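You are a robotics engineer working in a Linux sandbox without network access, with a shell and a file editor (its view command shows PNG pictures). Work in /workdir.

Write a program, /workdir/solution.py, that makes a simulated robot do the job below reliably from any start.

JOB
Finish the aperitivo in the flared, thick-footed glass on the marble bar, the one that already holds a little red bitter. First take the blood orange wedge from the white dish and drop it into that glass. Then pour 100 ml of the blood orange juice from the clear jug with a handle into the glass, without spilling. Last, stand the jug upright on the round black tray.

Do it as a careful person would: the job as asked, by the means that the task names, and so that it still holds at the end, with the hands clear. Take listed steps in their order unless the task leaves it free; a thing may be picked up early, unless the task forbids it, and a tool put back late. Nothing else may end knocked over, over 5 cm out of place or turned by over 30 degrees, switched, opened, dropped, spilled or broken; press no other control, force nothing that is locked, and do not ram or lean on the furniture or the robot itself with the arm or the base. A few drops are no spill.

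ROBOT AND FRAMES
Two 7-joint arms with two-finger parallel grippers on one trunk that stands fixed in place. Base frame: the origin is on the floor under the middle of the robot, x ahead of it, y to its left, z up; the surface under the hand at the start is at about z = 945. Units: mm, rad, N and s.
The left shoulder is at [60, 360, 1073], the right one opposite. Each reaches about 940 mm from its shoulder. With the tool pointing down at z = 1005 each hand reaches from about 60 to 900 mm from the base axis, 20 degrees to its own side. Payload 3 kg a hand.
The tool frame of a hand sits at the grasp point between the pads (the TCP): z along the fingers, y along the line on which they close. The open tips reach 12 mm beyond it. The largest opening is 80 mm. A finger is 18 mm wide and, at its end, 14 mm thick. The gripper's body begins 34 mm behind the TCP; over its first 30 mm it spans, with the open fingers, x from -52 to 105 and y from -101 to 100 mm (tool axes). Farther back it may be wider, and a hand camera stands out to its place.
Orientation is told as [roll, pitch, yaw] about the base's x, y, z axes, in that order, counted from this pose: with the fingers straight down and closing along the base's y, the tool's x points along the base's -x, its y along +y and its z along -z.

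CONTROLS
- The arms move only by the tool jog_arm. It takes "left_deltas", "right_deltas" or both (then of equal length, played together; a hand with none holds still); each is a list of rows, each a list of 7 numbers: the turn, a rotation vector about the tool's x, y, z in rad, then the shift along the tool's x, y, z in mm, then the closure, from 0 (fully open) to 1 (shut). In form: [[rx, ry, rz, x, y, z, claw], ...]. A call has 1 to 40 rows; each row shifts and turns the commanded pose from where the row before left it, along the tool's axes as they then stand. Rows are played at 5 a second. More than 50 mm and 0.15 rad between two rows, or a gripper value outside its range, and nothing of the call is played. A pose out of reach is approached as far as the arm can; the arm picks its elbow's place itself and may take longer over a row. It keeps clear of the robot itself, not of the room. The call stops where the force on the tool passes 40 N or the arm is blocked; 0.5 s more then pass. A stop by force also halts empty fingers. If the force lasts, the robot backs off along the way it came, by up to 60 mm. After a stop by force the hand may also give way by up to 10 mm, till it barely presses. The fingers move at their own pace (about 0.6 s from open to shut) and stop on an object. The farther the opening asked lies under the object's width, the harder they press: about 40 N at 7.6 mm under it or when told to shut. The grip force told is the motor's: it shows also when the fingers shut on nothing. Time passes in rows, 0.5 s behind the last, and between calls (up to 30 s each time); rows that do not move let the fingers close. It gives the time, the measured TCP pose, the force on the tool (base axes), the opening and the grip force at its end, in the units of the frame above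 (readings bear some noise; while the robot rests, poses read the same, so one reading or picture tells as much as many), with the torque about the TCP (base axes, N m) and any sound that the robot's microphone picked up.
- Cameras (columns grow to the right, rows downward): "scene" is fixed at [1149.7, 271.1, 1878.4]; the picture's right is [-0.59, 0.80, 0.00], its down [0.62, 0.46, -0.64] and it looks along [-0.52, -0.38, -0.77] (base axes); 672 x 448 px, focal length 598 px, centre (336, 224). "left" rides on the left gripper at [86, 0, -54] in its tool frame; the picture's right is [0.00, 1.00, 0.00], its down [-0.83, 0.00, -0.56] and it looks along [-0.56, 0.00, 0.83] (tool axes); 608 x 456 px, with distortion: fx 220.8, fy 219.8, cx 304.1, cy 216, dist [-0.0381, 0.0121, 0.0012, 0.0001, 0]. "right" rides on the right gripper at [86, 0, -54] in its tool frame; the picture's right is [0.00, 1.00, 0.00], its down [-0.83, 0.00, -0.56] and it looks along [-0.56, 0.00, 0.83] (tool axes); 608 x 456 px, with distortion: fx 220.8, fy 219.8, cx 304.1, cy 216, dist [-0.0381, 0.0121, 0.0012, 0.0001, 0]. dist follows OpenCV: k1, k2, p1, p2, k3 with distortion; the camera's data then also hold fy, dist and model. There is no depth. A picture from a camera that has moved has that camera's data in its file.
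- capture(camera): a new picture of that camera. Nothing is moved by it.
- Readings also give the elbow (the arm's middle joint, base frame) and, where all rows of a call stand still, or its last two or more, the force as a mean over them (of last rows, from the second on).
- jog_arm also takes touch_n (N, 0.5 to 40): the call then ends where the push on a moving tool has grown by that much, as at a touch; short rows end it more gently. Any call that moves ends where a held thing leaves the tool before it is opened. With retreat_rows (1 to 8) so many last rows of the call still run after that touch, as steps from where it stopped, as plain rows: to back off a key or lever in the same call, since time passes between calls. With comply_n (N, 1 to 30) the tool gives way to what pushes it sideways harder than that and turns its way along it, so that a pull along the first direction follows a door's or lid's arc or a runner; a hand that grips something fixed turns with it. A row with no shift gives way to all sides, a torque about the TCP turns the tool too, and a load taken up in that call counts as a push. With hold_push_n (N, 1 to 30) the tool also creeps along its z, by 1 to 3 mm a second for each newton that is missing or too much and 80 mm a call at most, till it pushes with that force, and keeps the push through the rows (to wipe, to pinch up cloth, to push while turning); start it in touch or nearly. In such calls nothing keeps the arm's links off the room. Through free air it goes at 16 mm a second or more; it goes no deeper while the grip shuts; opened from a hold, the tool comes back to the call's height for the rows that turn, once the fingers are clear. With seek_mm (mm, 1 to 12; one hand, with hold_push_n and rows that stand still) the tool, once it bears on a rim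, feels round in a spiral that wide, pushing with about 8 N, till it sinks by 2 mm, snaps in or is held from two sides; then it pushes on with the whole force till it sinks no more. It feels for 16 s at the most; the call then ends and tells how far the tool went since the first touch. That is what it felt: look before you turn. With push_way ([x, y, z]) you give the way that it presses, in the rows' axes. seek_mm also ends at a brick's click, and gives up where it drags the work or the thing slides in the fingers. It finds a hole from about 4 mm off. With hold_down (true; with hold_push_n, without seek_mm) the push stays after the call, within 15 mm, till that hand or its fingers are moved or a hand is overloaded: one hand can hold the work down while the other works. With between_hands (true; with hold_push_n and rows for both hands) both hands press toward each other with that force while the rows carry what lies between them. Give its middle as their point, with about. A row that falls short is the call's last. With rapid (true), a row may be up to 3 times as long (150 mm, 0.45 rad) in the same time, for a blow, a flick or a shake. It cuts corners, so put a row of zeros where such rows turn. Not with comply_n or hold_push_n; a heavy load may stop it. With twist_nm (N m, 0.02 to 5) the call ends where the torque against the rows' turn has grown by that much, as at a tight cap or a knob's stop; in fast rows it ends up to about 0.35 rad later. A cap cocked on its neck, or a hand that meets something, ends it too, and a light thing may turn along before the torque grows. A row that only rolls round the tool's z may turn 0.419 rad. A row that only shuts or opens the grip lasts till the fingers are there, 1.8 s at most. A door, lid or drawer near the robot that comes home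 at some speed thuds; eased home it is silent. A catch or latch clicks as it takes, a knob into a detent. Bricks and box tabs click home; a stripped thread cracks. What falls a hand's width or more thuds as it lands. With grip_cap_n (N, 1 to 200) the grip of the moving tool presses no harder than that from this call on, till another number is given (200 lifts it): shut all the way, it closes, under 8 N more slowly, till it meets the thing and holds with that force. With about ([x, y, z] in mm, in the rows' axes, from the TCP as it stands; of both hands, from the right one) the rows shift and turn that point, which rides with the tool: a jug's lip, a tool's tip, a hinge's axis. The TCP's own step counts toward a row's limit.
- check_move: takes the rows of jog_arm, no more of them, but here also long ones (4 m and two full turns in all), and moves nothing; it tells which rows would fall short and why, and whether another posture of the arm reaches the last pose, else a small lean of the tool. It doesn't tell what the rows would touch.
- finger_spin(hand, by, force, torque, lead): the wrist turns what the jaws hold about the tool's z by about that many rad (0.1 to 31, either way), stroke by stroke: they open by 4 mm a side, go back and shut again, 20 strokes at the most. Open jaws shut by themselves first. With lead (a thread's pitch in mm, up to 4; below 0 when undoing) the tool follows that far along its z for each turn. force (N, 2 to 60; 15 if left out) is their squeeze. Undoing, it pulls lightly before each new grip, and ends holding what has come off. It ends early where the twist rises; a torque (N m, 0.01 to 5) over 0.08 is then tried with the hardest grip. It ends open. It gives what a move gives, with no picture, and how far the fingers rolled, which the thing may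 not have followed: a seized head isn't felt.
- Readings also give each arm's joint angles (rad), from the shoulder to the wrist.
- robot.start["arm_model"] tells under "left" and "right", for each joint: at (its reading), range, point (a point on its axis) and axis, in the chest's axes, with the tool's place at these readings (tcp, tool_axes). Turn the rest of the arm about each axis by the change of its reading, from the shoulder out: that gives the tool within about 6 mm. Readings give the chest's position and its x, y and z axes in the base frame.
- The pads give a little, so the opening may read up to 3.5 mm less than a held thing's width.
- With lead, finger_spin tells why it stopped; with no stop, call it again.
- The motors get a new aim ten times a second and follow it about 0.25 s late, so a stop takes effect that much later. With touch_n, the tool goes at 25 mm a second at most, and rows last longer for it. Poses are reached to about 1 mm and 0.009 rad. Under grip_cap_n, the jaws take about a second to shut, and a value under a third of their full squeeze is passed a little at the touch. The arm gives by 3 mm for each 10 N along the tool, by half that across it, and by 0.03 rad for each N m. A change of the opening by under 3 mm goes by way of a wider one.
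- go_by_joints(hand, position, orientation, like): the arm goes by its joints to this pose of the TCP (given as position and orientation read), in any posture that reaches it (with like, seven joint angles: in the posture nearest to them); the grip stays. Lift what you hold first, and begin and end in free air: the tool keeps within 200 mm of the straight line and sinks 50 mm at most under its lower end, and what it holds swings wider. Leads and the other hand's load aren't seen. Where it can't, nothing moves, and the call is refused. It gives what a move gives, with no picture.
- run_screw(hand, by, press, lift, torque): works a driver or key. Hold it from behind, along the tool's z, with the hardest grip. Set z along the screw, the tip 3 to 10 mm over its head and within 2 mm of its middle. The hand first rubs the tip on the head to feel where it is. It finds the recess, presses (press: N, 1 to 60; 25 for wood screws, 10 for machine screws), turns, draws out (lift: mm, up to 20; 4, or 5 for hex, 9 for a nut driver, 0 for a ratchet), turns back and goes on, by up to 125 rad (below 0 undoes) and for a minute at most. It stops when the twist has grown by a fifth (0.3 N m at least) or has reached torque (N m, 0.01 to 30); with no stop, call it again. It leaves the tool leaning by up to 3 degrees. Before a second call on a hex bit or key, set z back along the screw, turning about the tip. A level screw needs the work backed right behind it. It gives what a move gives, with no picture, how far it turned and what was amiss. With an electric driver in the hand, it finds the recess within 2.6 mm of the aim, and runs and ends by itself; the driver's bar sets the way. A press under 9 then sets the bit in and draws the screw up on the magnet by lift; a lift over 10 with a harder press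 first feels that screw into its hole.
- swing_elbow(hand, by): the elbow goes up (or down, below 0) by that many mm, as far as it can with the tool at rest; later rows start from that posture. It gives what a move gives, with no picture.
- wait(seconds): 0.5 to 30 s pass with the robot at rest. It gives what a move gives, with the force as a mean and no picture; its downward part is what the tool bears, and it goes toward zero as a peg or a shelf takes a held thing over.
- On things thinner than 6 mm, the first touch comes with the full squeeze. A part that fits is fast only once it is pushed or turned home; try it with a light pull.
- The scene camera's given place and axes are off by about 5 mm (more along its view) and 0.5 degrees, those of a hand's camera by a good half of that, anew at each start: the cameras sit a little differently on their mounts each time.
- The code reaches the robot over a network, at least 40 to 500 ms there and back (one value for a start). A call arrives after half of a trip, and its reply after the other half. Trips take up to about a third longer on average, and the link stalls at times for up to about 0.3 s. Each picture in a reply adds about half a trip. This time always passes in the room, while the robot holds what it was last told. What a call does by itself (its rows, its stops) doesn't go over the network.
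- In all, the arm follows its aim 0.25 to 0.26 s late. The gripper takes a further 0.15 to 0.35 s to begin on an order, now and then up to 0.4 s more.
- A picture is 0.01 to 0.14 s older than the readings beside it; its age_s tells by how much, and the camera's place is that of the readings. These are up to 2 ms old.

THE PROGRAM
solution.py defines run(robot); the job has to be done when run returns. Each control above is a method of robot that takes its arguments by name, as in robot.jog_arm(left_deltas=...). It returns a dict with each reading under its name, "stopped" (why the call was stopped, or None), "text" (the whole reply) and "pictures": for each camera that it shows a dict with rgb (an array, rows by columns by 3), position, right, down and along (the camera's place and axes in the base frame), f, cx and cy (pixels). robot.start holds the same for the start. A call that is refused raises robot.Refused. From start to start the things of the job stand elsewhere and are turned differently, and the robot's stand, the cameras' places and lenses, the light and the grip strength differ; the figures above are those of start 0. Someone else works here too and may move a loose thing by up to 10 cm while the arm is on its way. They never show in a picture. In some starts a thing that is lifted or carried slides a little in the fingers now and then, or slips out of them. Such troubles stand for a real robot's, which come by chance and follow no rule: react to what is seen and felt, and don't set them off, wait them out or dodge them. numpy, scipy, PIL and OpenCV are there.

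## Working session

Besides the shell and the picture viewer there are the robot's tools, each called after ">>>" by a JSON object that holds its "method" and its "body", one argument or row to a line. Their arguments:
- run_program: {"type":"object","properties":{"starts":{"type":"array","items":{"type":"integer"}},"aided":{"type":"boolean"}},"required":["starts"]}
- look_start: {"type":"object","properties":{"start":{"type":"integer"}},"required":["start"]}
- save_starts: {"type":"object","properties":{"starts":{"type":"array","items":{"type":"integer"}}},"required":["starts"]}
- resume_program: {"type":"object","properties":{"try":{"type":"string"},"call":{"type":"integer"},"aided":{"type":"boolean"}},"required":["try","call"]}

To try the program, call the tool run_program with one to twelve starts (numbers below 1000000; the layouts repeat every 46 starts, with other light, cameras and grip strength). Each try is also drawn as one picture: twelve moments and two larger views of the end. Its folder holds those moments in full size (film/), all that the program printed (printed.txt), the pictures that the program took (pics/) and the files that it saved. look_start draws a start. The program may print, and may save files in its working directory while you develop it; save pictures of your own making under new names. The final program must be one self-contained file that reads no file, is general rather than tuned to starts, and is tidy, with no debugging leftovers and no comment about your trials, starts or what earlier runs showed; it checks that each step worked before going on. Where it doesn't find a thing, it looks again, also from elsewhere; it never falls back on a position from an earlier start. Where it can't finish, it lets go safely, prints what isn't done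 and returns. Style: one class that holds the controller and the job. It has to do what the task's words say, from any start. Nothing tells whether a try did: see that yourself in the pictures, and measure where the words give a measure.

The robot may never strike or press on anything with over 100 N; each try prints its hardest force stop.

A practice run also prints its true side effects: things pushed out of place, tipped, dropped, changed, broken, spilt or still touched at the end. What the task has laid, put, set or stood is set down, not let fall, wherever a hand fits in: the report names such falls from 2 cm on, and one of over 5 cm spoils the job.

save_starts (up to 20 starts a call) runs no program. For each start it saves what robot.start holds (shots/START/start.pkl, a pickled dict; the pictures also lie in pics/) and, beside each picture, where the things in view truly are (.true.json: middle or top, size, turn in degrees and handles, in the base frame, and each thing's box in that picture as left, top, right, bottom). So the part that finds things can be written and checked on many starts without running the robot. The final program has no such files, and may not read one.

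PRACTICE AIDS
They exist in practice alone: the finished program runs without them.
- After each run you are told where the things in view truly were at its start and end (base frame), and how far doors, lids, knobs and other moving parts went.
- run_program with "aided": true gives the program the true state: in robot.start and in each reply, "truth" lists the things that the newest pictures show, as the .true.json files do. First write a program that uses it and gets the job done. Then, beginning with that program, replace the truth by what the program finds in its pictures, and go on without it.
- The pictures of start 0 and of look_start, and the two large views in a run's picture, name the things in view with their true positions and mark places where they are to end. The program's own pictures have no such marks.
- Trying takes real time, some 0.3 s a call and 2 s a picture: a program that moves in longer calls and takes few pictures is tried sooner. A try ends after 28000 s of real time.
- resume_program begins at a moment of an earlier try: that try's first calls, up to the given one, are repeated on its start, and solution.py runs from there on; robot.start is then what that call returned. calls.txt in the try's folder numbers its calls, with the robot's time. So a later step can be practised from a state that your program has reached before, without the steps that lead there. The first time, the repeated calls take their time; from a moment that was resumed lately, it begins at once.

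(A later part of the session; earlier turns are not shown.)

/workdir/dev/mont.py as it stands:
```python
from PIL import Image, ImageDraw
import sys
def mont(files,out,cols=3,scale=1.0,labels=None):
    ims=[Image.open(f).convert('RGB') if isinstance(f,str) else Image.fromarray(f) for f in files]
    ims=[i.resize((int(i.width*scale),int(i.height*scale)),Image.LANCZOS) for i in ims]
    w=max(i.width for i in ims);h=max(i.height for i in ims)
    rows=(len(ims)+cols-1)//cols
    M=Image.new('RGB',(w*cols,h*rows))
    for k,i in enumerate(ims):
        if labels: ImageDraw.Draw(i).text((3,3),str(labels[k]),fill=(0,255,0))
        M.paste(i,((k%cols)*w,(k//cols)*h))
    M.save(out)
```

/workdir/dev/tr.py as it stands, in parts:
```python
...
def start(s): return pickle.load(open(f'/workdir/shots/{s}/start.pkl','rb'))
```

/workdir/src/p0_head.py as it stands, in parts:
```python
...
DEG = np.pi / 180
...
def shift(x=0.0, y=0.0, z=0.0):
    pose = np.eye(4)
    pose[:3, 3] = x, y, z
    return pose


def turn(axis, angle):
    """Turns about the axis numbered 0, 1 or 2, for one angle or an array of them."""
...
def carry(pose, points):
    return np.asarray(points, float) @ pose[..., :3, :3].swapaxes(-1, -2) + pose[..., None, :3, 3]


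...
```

>>> {"method": "run_program", "body": {
  "starts": [12,13,14,15,16,17,18,19,20,21,22,23],
  "aided": true
}}

```text
start 12: the program ran to its end; ended at 43 s after 19 calls; force stops 0; side effects: none; picture: runs/020_start12/film.png
truly, at the start (base frame, mm): blood orange wedge middle [626.0, 293.0, 966.0], turned -90.0 degrees; rocks glass middle [888.0, 21.0, 1014.0], turned -118.0 degrees; juice jug middle [505.0, 75.0, 1020.0], turned 68.0 degrees; round tray middle [479.0, -436.0, 957.0], turned 138.0 degrees; garnish dish middle [610.0, 293.0, 957.0], turned -90.0 degrees
truly, at the end (base frame, mm): blood orange wedge middle [626.0, 293.0, 966.0], turned -90.0 degrees; rocks glass middle [888.0, 21.0, 1014.0], turned -118.0 degrees; juice jug middle [505.0, 75.0, 1020.0], turned 68.0 degrees; round tray middle [479.0, -436.0, 957.0], turned 138.0 degrees; garnish dish middle [610.0, 293.0, 957.0], turned -90.0 degrees; jigger middle [530.0, 493.0, 986.0], turned -90.0 degrees
[ 0.4  -0.39 -0.83] 42.7

start 13: the program ran to its end; ended at 42 s after 19 calls; force stops 0; side effects: none; picture: runs/020_start13/film.png
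truly, at the start (base frame, mm): blood orange wedge middle [627.0, 79.0, 966.0], turned -90.0 degrees; rocks glass middle [888.0, 71.0, 1014.0], turned -118.0 degrees; juice jug middle [472.0, -104.0, 1020.0], turned -47.0 degrees; round tray middle [570.0, -481.0, 957.0], turned -90.0 degrees
truly, at the end (base frame, mm): blood orange wedge middle [627.0, 79.0, 966.0], turned -90.0 degrees; rocks glass middle [888.0, 71.0, 1014.0], turned -118.0 degrees; juice jug middle [472.0, -104.0, 1020.0], turned -47.0 degrees; round tray middle [570.0, -481.0, 957.0], turned -90.0 degrees; garnish dish middle [610.0, 79.0, 957.0], turned -90.0 degrees; jigger middle [530.0, 279.0, 986.0], turned -90.0 degrees
[-0.01 -0.56 -0.83] 41.4

start 14: the program ran to its end; ended at 43 s after 19 calls; force stops 0; side effects: none; picture: runs/020_start14/film.png
truly, at the start (base frame, mm): blood orange wedge middle [534.0, 160.0, 966.0], turned -90.0 degrees; rocks glass middle [838.0, -29.0, 1014.0], turned -118.0 degrees; juice jug middle [471.0, -112.0, 1020.0], turned 15.0 degrees; round tray middle [415.0, -412.0, 957.0], turned -6.0 degrees; garnish dish middle [518.0, 160.0, 957.0], turned -90.0 degrees; jigger middle [438.0, 360.0, 986.0], turned -90.0 degrees
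truly, at the end (base frame, mm): blood orange wedge middle [534.0, 160.0, 966.0], turned -90.0 degrees; rocks glass middle [838.0, -29.0, 1014.0], turned -118.0 degrees; juice jug middle [471.0, -112.0, 1020.0], turned 15.0 degrees; round tray middle [415.0, -412.0, 957.0], turned -6.0 degrees; garnish dish middle [518.0, 160.0, 957.0], turned -90.0 degrees; bar mat middle [842.0, 12.0, 951.0], turned -90.0 degrees; jigger middle [438.0, 360.0, 986.0], turned -90.0 degrees
[-0.   -0.56 -0.83] 42.8

start 15: the program ran to its end; ended at 43 s after 19 calls; force stops 0; side effects: none; picture: runs/020_start15/film.png
truly, at the start (base frame, mm): blood orange wedge middle [626.0, 246.0, 966.0], turned -90.0 degrees; rocks glass middle [888.0, 21.0, 1014.0], turned -118.0 degrees; juice jug middle [711.0, 68.0, 1020.0], turned 88.0 degrees; round tray middle [528.0, -338.0, 957.0], turned -44.0 degrees
truly, at the end (base frame, mm): blood orange wedge middle [626.0, 246.0, 966.0], turned -90.0 degrees; rocks glass middle [888.0, 21.0, 1014.0], turned -118.0 degrees; juice jug middle [711.0, 68.0, 1020.0], turned 88.0 degrees; round tray middle [528.0, -338.0, 957.0], turned -44.0 degrees; garnish dish middle [610.0, 246.0, 957.0], turned -90.0 degrees; bar mat middle [892.0, 62.0, 951.0], turned -90.0 degrees
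[ 0.08 -0.63 -0.78] 42.5

start 16: the program ran to its end; ended at 40 s after 19 calls; force stops 0; side effects: none; picture: runs/020_start16/film.png
truly, at the start (base frame, mm): blood orange wedge middle [564.0, 160.0, 966.0], turned -90.0 degrees; rocks glass middle [888.0, -29.0, 1014.0], turned -118.0 degrees; juice jug middle [600.0, -18.0, 1020.0], turned 129.0 degrees; round tray middle [484.0, -470.0, 957.0], turned 140.0 degrees
truly, at the end (base frame, mm): blood orange wedge middle [564.0, 160.0, 966.0], turned -90.0 degrees; rocks glass middle [888.0, -29.0, 1014.0], turned -118.0 degrees; juice jug middle [600.0, -18.0, 1020.0], turned 129.0 degrees; round tray middle [484.0, -470.0, 957.0], turned 140.0 degrees; garnish dish middle [548.0, 160.0, 957.0], turned -90.0 degrees; bar mat middle [892.0, 12.0, 951.0], turned -90.0 degrees
[ 0.32 -0.46 -0.83] 39.9

start 17: the program ran to its end; ended at 42 s after 19 calls; force stops 0; side effects: none; picture: runs/020_start17/film.png
truly, at the start (base frame, mm): blood orange wedge middle [626.0, 302.0, 966.0], turned -90.0 degrees; rocks glass middle [888.0, 71.0, 1014.0], turned -118.0 degrees; juice jug middle [505.0, -19.0, 1020.0], turned -113.0 degrees; round tray middle [514.0, -423.0, 957.0], turned -67.0 degrees; garnish dish middle [610.0, 302.0, 957.0], turned -90.0 degrees
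truly, at the end (base frame, mm): blood orange wedge middle [626.0, 302.0, 966.0], turned -90.0 degrees; rocks glass middle [888.0, 71.0, 1014.0], turned -118.0 degrees; juice jug middle [505.0, -19.0, 1020.0], turned -113.0 degrees; round tray middle [514.0, -423.0, 957.0], turned -67.0 degrees; garnish dish middle [610.0, 302.0, 957.0], turned -90.0 degrees
[ 0.06 -0.56 -0.83] 41.5

start 18: the program ran to its end; ended at 42 s after 19 calls; force stops 0; side effects: none; picture: runs/020_start18/film.png
truly, at the start (base frame, mm): blood orange wedge middle [539.0, 210.0, 966.0], turned -90.0 degrees; rocks glass middle [838.0, 21.0, 1014.0], turned -118.0 degrees; juice jug middle [458.0, -74.0, 1020.0], turned -165.0 degrees; round tray middle [446.0, -377.0, 957.0], turned 10.0 degrees; garnish dish middle [523.0, 210.0, 957.0], turned -90.0 degrees
truly, at the end (base frame, mm): blood orange wedge middle [539.0, 210.0, 966.0], turned -90.0 degrees; rocks glass middle [838.0, 21.0, 1014.0], turned -118.0 degrees; juice jug middle [458.0, -74.0, 1020.0], turned -165.0 degrees; round tray middle [446.0, -377.0, 957.0], turned 10.0 degrees; garnish dish middle [523.0, 210.0, 957.0], turned -90.0 degrees
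[ 0.07 -0.56 -0.83] 41.2

start 19: the program ran to its end; ended at 40 s after 19 calls; force stops 0; side effects: none; picture: runs/020_start19/film.png
truly, at the start (base frame, mm): blood orange wedge middle [627.0, 428.0, 966.0], turned -90.0 degrees; rocks glass middle [888.0, 71.0, 1014.0], turned -118.0 degrees; juice jug middle [721.0, 177.0, 1020.0], turned -159.0 degrees; round tray middle [466.0, -282.0, 957.0], turned 79.0 degrees
truly, at the end (base frame, mm): blood orange wedge middle [627.0, 428.0, 966.0], turned -90.0 degrees; rocks glass middle [888.0, 71.0, 1014.0], turned -118.0 degrees; juice jug middle [721.0, 177.0, 1020.0], turned -159.0 degrees; round tray middle [466.0, -282.0, 957.0], turned 79.0 degrees; bar mat middle [892.0, 112.0, 951.0], turned -90.0 degrees; garnish dish middle [610.0, 428.0, 957.0], turned -90.0 degrees
[-0.16 -0.53 -0.83] 39.7

start 20: the program ran to its end; ended at 42 s after 19 calls; force stops 0; side effects: none; picture: runs/020_start20/film.png
truly, at the start (base frame, mm): blood orange wedge middle [493.0, 260.0, 966.0], turned -90.0 degrees; rocks glass middle [838.0, 71.0, 1014.0], turned -118.0 degrees; juice jug middle [656.0, 124.0, 1020.0], turned -78.0 degrees; round tray middle [567.0, -307.0, 957.0], turned -174.0 degrees
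truly, at the end (base frame, mm): blood orange wedge middle [493.0, 260.0, 966.0], turned -90.0 degrees; rocks glass middle [838.0, 71.0, 1014.0], turned -118.0 degrees; juice jug middle [656.0, 124.0, 1020.0], turned -78.0 degrees; round tray middle [567.0, -307.0, 957.0], turned -174.0 degrees; bar mat middle [842.0, 112.0, 951.0], turned -90.0 degrees; garnish dish middle [476.0, 260.0, 957.0], turned -90.0 degrees
[-0.22 -0.51 -0.83] 41.6

start 21: the program ran to its end; ended at 44 s after 19 calls; force stops 0; side effects: none; picture: runs/020_start21/film.png
truly, at the start (base frame, mm): blood orange wedge middle [627.0, 346.0, 966.0], turned -90.0 degrees; rocks glass middle [888.0, 71.0, 1014.0], turned -118.0 degrees; juice jug middle [676.0, 109.0, 1020.0], turned -122.0 degrees; round tray middle [549.0, -263.0, 957.0], turned -21.0 degrees; garnish dish middle [610.0, 346.0, 957.0], turned -90.0 degrees; jigger middle [530.0, 546.0, 986.0], turned -90.0 degrees
truly, at the end (base frame, mm): blood orange wedge middle [627.0, 346.0, 966.0], turned -90.0 degrees; rocks glass middle [888.0, 71.0, 1014.0], turned -118.0 degrees; juice jug middle [676.0, 109.0, 1020.0], turned -122.0 degrees; round tray middle [549.0, -263.0, 957.0], turned -21.0 degrees; bar mat middle [892.0, 112.0, 951.0], turned -90.0 degrees; garnish dish middle [610.0, 346.0, 957.0], turned -90.0 degrees
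[-0.23 -0.51 -0.83] 43.5

start 22: the program ran to its end; ended at 44 s after 19 calls; force stops 0; side effects: none; picture: runs/020_start22/film.png
truly, at the start (base frame, mm): blood orange wedge middle [549.0, 160.0, 966.0], turned -90.0 degrees; rocks glass middle [888.0, -29.0, 1014.0], turned -118.0 degrees; juice jug middle [723.0, -98.0, 1020.0], turned 66.0 degrees; round tray middle [573.0, -504.0, 957.0], turned 24.0 degrees; garnish dish middle [532.0, 160.0, 957.0], turned -90.0 degrees
truly, at the end (base frame, mm): blood orange wedge middle [549.0, 160.0, 966.0], turned -90.0 degrees; rocks glass middle [888.0, -29.0, 1014.0], turned -118.0 degrees; juice jug middle [723.0, -98.0, 1020.0], turned 66.0 degrees; round tray middle [573.0, -504.0, 957.0], turned 24.0 degrees; bar mat middle [892.0, 12.0, 951.0], turned -90.0 degrees; garnish dish middle [532.0, 160.0, 957.0], turned -90.0 degrees
[ 0.62 -0.07 -0.78] 44.0

start 23: the program ran to its end; ended at 49 s after 19 calls; force stops 0; side effects: none; picture: runs/020_start23/film.png
truly, at the start (base frame, mm): blood orange wedge middle [626.0, 142.0, 966.0], turned -90.0 degrees; rocks glass middle [888.0, 21.0, 1014.0], turned -118.0 degrees; juice jug middle [562.0, -121.0, 1020.0], turned -2.0 degrees; round tray middle [561.0, -478.0, 957.0], turned -1.0 degrees; jigger middle [530.0, 342.0, 986.0], turned -90.0 degrees; garnish dish middle [610.0, 142.0, 957.0], turned -90.0 degrees
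truly, at the end (base frame, mm): blood orange wedge middle [626.0, 142.0, 966.0], turned -90.0 degrees; rocks glass middle [888.0, 21.0, 1014.0], turned -118.0 degrees; juice jug middle [562.0, -121.0, 1020.0], turned -2.0 degrees; round tray middle [561.0, -478.0, 957.0], turned -1.0 degrees; garnish dish middle [610.0, 142.0, 957.0], turned -90.0 degrees; bar mat middle [892.0, 62.0, 951.0], turned -90.0 degrees
[-0.05 -0.56 -0.83] 47.9
```

```bash
cd /workdir/dev; python - <<'E'
import pickle,glob
from mont import mont
ims=[]
for s in (12,13,15,19):
    for t in ('right_over','left_over','gtop'):
        ims.append(pickle.load(open(glob.glob(f'/workdir/runs/020_start{s}/c*{t}.pkl')[0],'rb'))['pic']['rgb'])
mont(ims,'a.png',3,0.85)
E
```

```text
(no output)
```

View /workdir/dev/a.png

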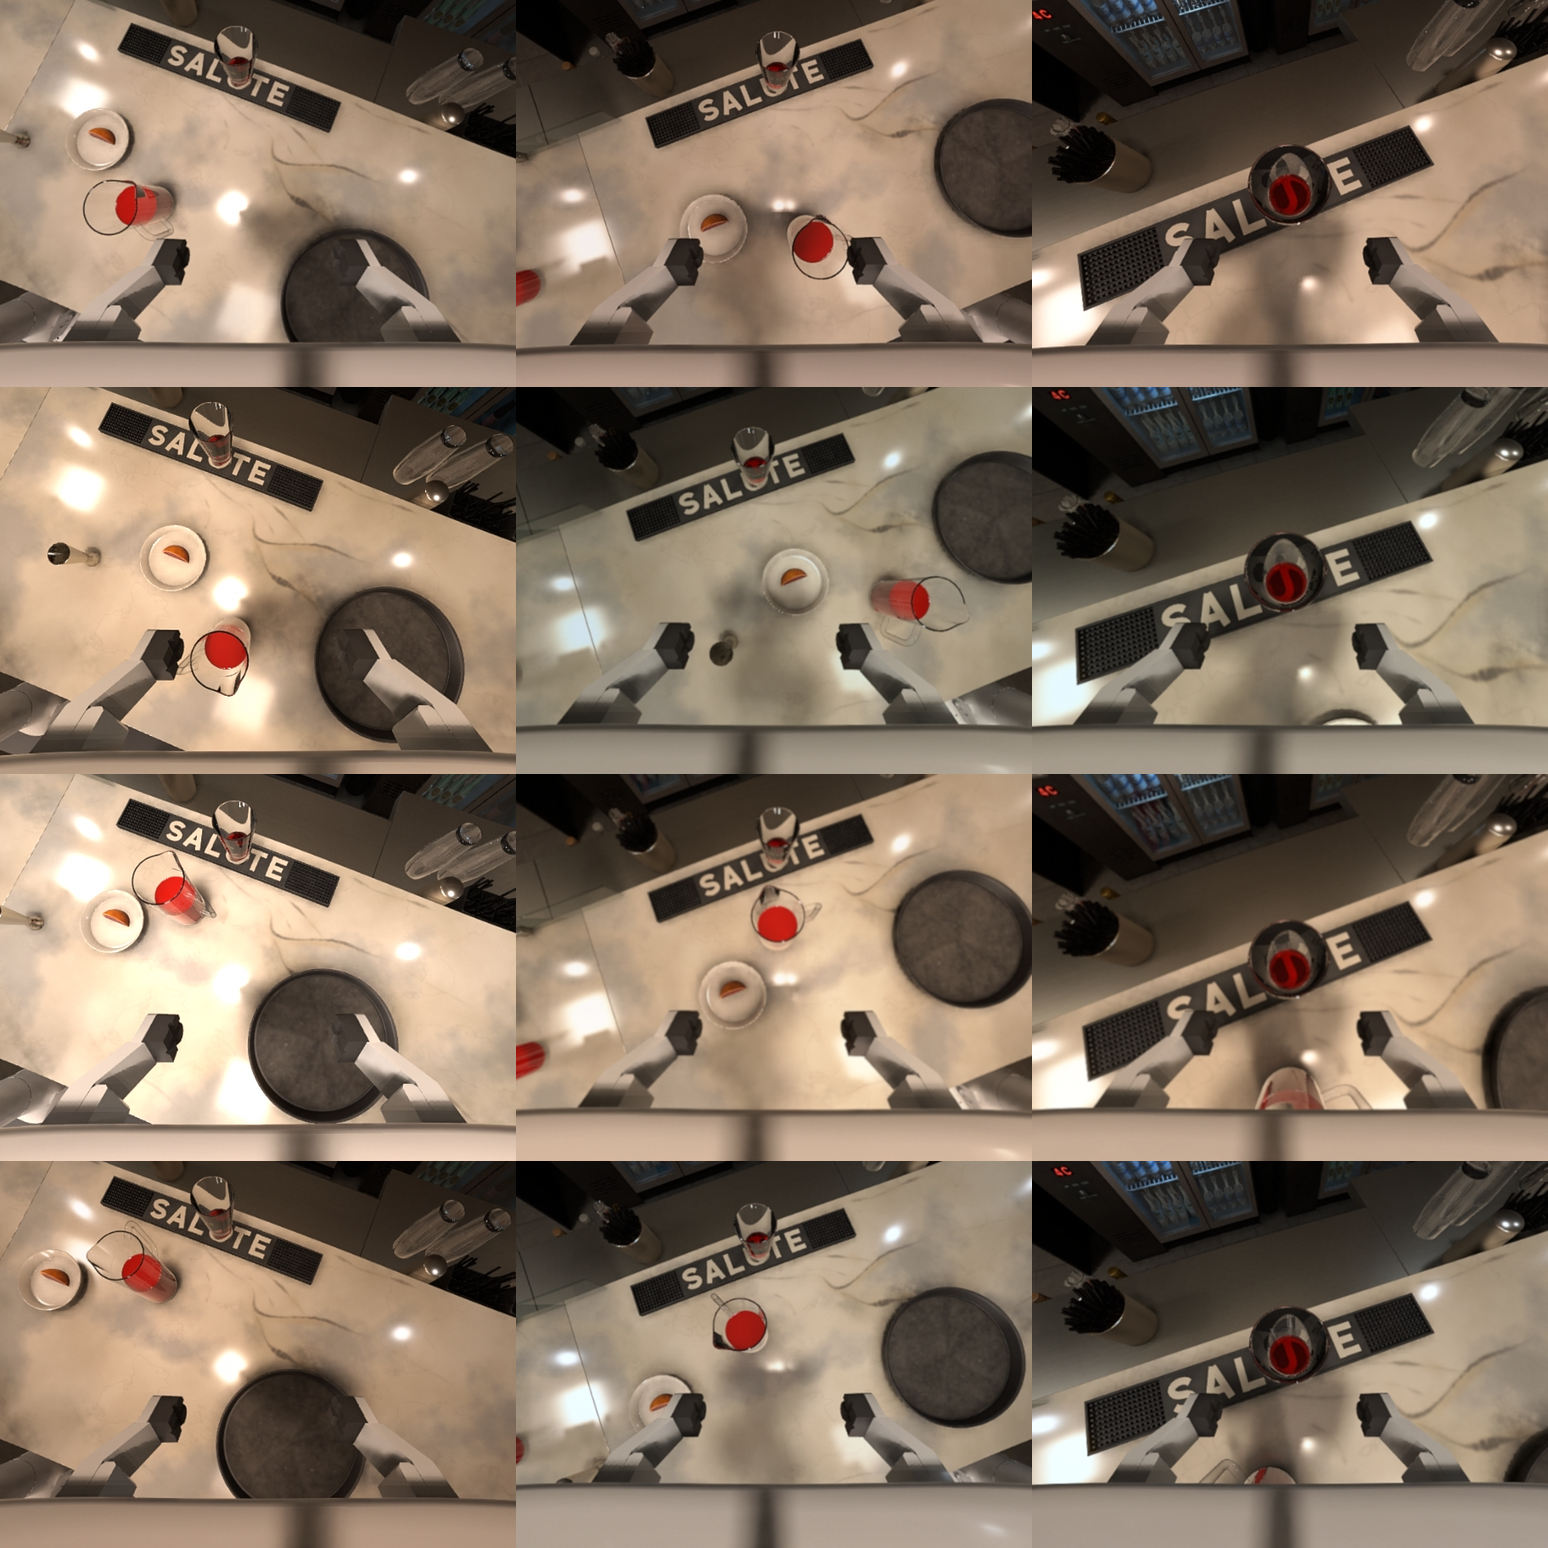

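```bash
cd /workdir/dev; cat > v0.py <<'E'
import sys,pickle,glob,re,numpy as np,cv2,time
exec(open('/workdir/src/p0_head.py').read().split('class Aperitivo')[0])
from mont import mont
def project(picture, points):
    offset = np.asarray(points, float) - picture["position"]
    depth = offset @ picture["along"]
    depth = np.where(depth > 1, depth, np.nan)
    x, y = offset @ picture["right"] / depth, offset @ picture["down"] / depth
    k1, k2, p1, p2, k3 = picture.get("dist", np.zeros(5))
    r2 = x * x + y * y
    bend = 1 + r2 * (k1 + r2 * (k2 + r2 * k3))
    x, y = x * bend + 2 * p1 * x * y + p2 * (r2 + 2 * x * x), y * bend + p1 * (r2 + 2 * y * y) + 2 * p2 * x * y
    return np.stack([picture["f"] * x + picture["cx"], picture.get("fy", picture["f"]) * y + picture["cy"]], -1)
def load(pat):
    fs=sorted(glob.glob('/workdir/runs/'+pat),key=lambda d:(d[:17],int(re.findall(r'start(\d+)',d)[0]),d))
    return [(f[14:-4],pickle.load(open(f,'rb'))) for f in fs]
def jugpose(t):
    j=t['juice jug'];return shift(*j['centre'][:2], j['foot_top_z'][0]) @ turn(2, j['yaw'] * DEG) @ shift(24.5)
def ortho(p,img,pose,half,step):
    g=np.arange(-half,half+.01,step);X,Y=np.meshgrid(g,g)
    uv=project(p,carry(pose,np.c_[X.ravel(),Y.ravel(),0*X.ravel()])).reshape(*X.shape,2).astype('f4')
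    return cv2.remap(img,uv[...,0],uv[...,1],cv2.INTER_LINEAR)
E
cat > v1.py <<'E'
from v0 import *
D=load('020*/c*jtop.pkl')
ims=[ortho(d['pic'],d['pic']['rgb'],jugpose(d['truth'])@shift(z=149),100,.8) for n,d in D]
mont(ims,'a.png',6,1.0,[n[9:] for n,d in D])
E
python v1.py
```

```text
(no output)
```

View /workdir/dev/a.png

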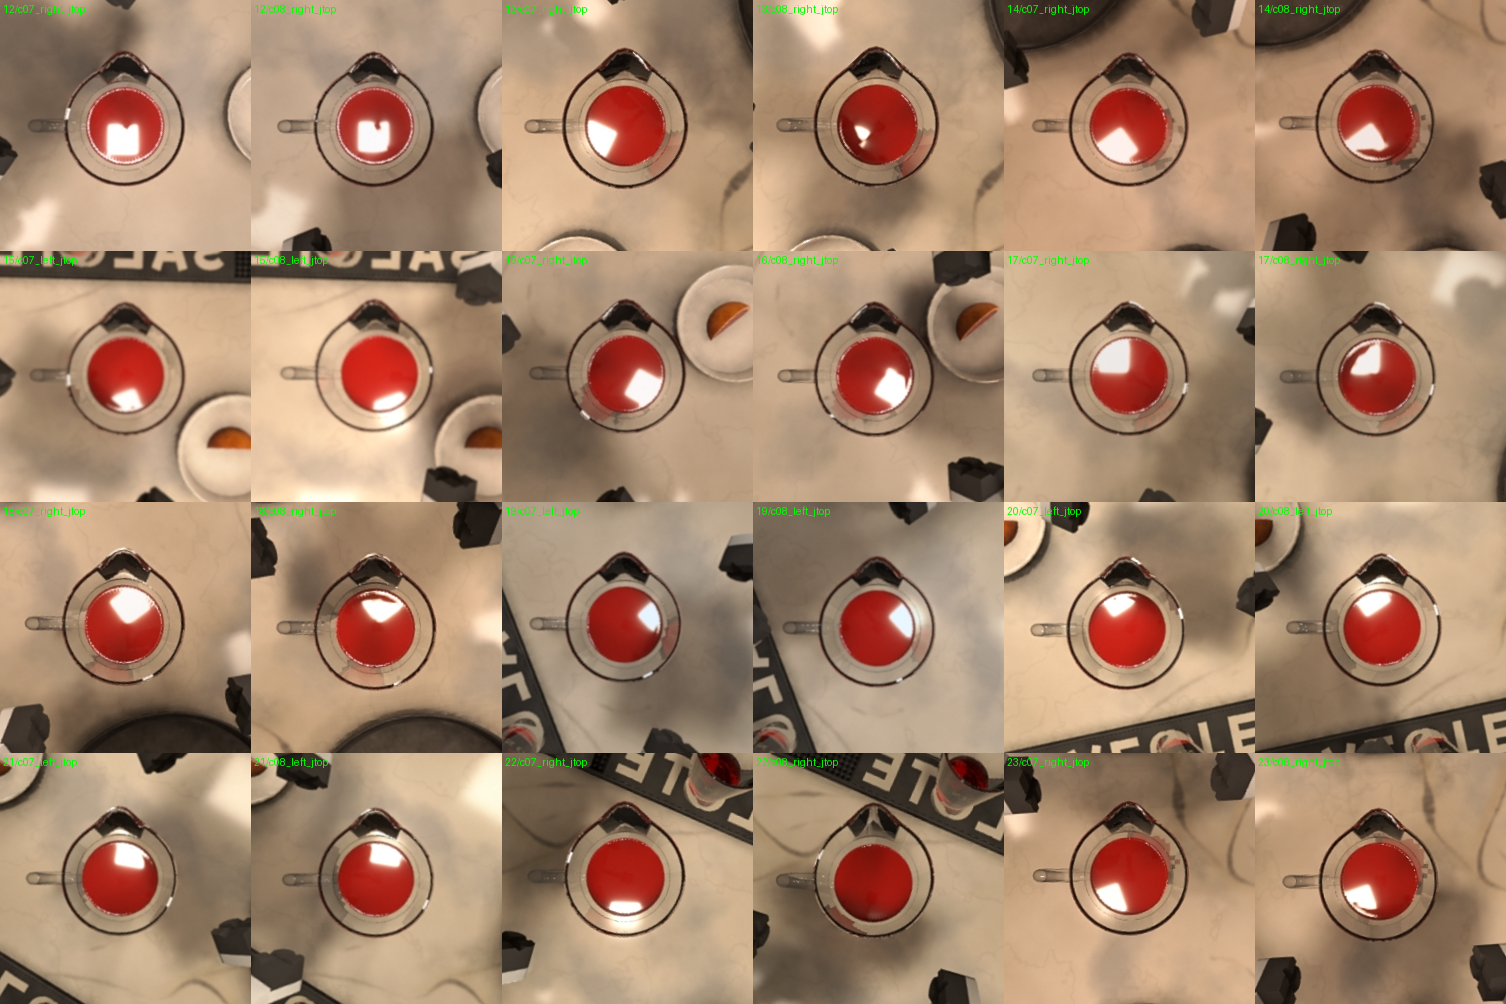

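```bash
cd /workdir/dev; cat > v2.py <<'E'
from v0 import *
D=load('020*/c*jtop.pkl')
acc=[]
for n,d in D:
    g=cv2.cvtColor(d['pic']['rgb'],cv2.COLOR_RGB2GRAY).astype('f4')
    o=ortho(d['pic'],np.log(g+10),jugpose(d['truth'])@shift(z=149),100,.5)
    bh=cv2.morphologyEx(o,cv2.MORPH_BLACKHAT,cv2.getStructuringElement(cv2.MORPH_ELLIPSE,(15,15)))
    k=np.zeros((201,201),'f4');cv2.circle(k,(100,100),93,1,2)
    c=cv2.filter2D(np.minimum(bh,.6),-1,k)[180:221,180:221];iy,ix=np.unravel_index(c.argmax(),c.shape)
    print(n,(ix-20)/2,(iy-20)/2,end=' | ')
    acc.append(np.roll(o-np.median(o),(20-iy,20-ix),(0,1)))
m=np.median(acc,0)
im=np.clip(200+m*110,0,255).astype('u1');im=cv2.resize(im,None,fx=2.5,fy=2.5);im=cv2.cvtColor(im,cv2.COLOR_GRAY2RGB)
for v in range(-100,101,10):
    p=int((v+100)*5+1);im[p,::6]=(0,255,0);im[::6,p]=(0,255,0)
cv2.imwrite('a.png',im)
from scipy import ndimage
for a in range(-90,91,6):
    r=np.arange(42,62,.25);v=ndimage.map_coordinates(m,[200+2*r*np.sin(a*DEG),200+2*r*np.cos(a*DEG)],order=1)
    g=np.gradient(v);print(a,r[v.argmin()],r[g.argmax()],end='; ')
E
python v2.py
```

```text
020_start12/c07_right_jtop -1.0 0.5 | 020_start12/c08_right_jtop -2.0 1.0 | 020_start13/c07_right_jtop -4.5 2.0 | 020_start13/c08_right_jtop -4.5 0.0 | 020_start14/c07_right_jtop -1.0 1.0 | 020_start14/c08_right_jtop -4.5 -1.5 | 020_start15/c07_left_jtop 0.0 -1.0 | 020_start15/c08_left_jtop -2.0 -3.0 | 020_start16/c07_right_jtop -1.5 -3.0 | 020_start16/c08_right_jtop -3.5 -0.5 | 020_start17/c07_right_jtop -0.5 -1.0 | 020_start17/c08_right_jtop -4.0 0.0 | 020_start18/c07_right_jtop -2.0 -2.5 | 020_start18/c08_right_jtop -1.5 1.5 | 020_start19/c07_left_jtop -2.5 -3.0 | 020_start19/c08_left_jtop -1.5 0.5 | 020_start20/c07_left_jtop -3.0 2.5 | 020_start20/c08_left_jtop 1.0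 -0.5 | 020_start21/c07_left_jtop -3.0 -1.5 | 020_start21/c08_left_jtop 1.0 0.0 | 020_start22/c07_right_jtop -2.5 -1.5 | 020_start22/c08_right_jtop -4.0 -0.5 | 020_start23/c07_right_jtop -0.5 -2.5 | 020_start23/c08_right_jtop -2.0 2.5 | -90 52.0 54.75; -84 47.25 53.5; -78 47.5 55.25; -72 45.25 52.25; -66 43.0 46.25; -60 46.75 48.0; -54 46.5 47.5; -48 46.25 47.5; -42 46.25 47.25; -36 46.25 47.0; -30 46.5 47.0; -24 46.5 47.25; -18 46.5 47.25; -12 46.5 47.25; -6 46.25 47.0; 0 46.5 46.75; 6 46.25 47.5; 12 46.5 47.0; 18 46.5 47.0; 24 46.5 47.25; 30 46.75 47.25; 36 46.5 47.25; 42 46.5 47.25; 48 46.5 47.25; 54 46.5 47.75; 60 46.75 47.75; 66 46.5 47.75; 72 46.75 47.5; 78 46.75 47.25; 84 46.75 47.5; 90 46.5 47.25; 
```

View /workdir/dev/a.png

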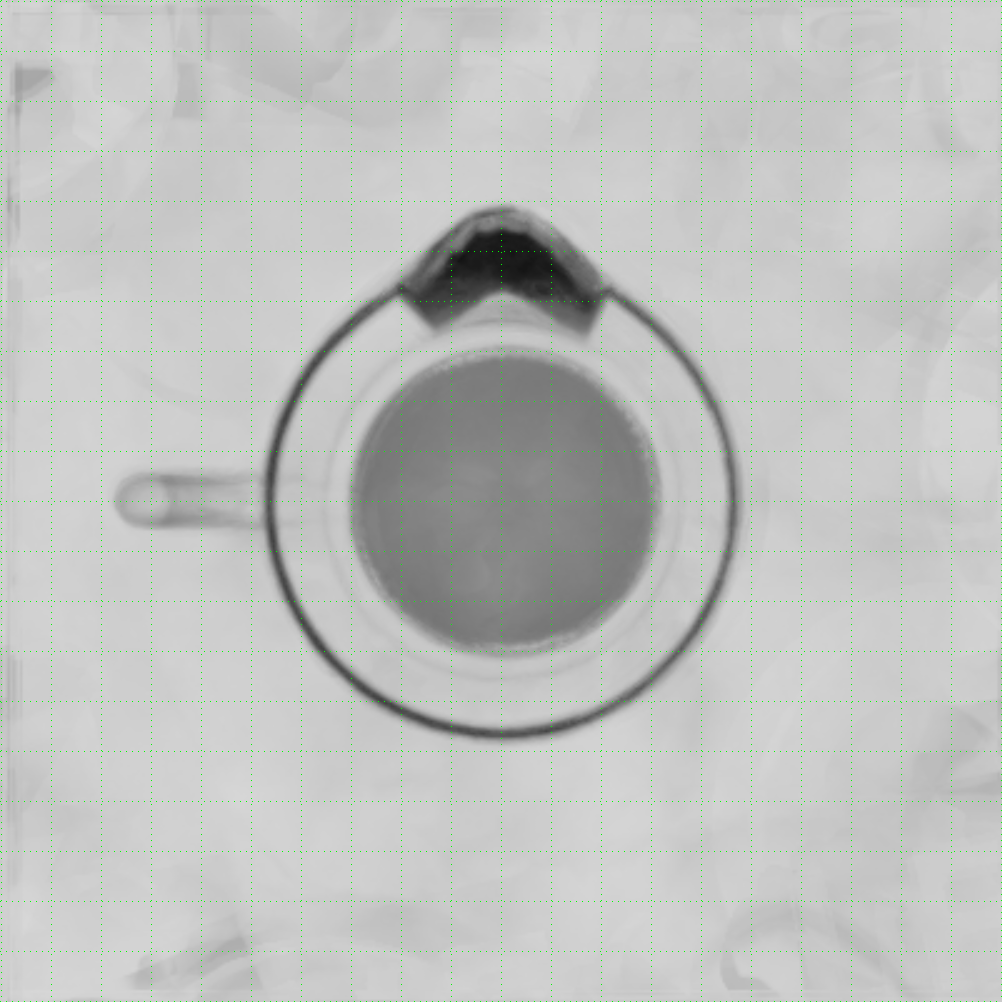

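```bash
cd /workdir/dev; cat >> v0.py <<'E'
def develop(picture):
    rgb = picture["rgb"].astype(np.float32)
    pixels = rgb[::4, ::4].reshape(-1, 3)
    pixels = pixels[pixels.max(1) < 250]
    marble = np.median(pixels[pixels.min(1) >= np.percentile(pixels.min(1), 65)], 0)
    r, g, b = np.moveaxis(cv2.GaussianBlur(rgb, (0, 0), 0.7) / marble, 2, 0)
    red = np.clip(((r - g) / (r + 0.08) - 0.3) / 0.25, 0, 1)
    orange = np.clip(np.minimum((g - b) / (r + 0.08) - 0.1, (r - g) / (r + 0.08) - 0.15) / 0.1, 0, 1)
    light = np.log((r + g + b) / 3 + 0.06)
    return dict(picture, red=red, orange=orange, light=light, dark=np.clip((-0.5 - light) / 0.4, 0, 1))
def show(p):
    return (np.dstack([p['red'],p['orange'],.35*p['dark']])*255).astype('u1')
E
cat > v3.py <<'E'
from v0 import *
ims=[]
for pat in ('020_start13/c*scene_park.pkl','020_start19/c*right_over.pkl','020_start15/c*right_over.pkl','019_start5/c03*.pkl','019_start6/c05*.pkl','019_start8/c07*.pkl','019_start5/c*_carry.pkl','019_start6/c*_hk.pkl'):
    n,d=load(pat)[0];p=develop(d['pic']);ims+=[p['rgb'],show(p)]
mont(ims,'a.png',4,.6)
E
python v3.py
```

```text
(no output)
```

View /workdir/dev/a.png

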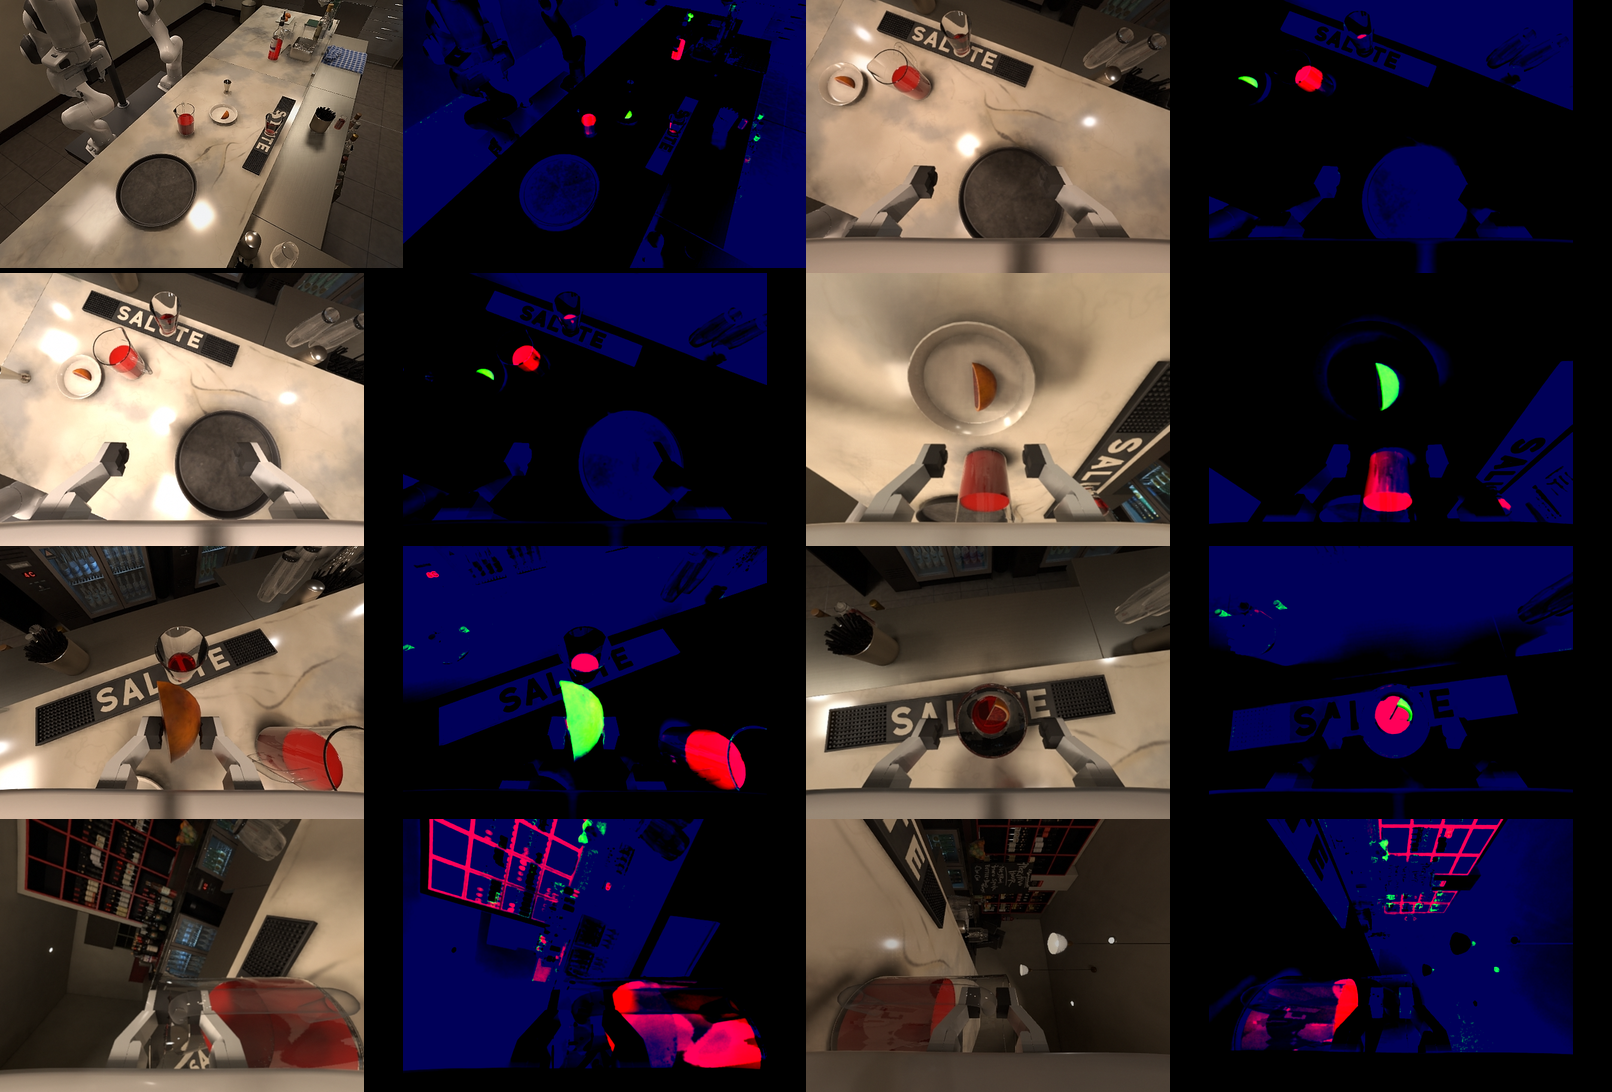

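```bash
cd /workdir/dev; grep -E "hk|up|carry|glass|poured|tray" ../runs/019_start6/printed.txt; cat > v4.py <<'E'
from v0 import *
ims=[];labs=[]
def soft(p):
    rgb=cv2.GaussianBlur(p['rgb'].astype('f4'),(0,0),1);return (rgb[...,0]-rgb[...,1])/(rgb[...,0]+10)
for s in (6,8,3):
  for tag in ('hk','up','carry'):
    n,d=load(f'019_start{s}/c*_{tag}.pkl')[0];p=d['pic']
    a=p['rgb'][200:440];ims.append(np.vstack([(255*(a/255)**.6).astype('u1'),cv2.cvtColor(np.clip(soft(p)[200:440]*400,0,255).astype('u1'),cv2.COLOR_GRAY2RGB)]));labs.append(n)
mont(ims,'a.png',3,.85,labs)
E
python v4.py
```

```text
66   hk off [1 0 0] tilt -0.6 yaw 0 12.7
70   up off [-1  0 -1] tilt 3.4 yaw 0 12.4
81   glass off [ 1  1 -3] tilt 5.8 yaw -4 12.9
81   carry off [ 0  0 -4] tilt 5.8 yaw -4 12.9
84   glass off [ 0  0 -3] tilt 5.3 yaw -5 12.9
131   poured off [ 3  1 -2] tilt 2.9 yaw -9 12.9
137   tray off [ 1  2 -3] tilt 4.6 yaw -7 12.8
137   tray off [ 1  2 -3] tilt 4.6 yaw -7 12.8
149   tray off [-1  1 -3] tilt 7.9 yaw -7 12.9
149   tray off [-1  1 -4] tilt 7.9 yaw -7 12.9
```

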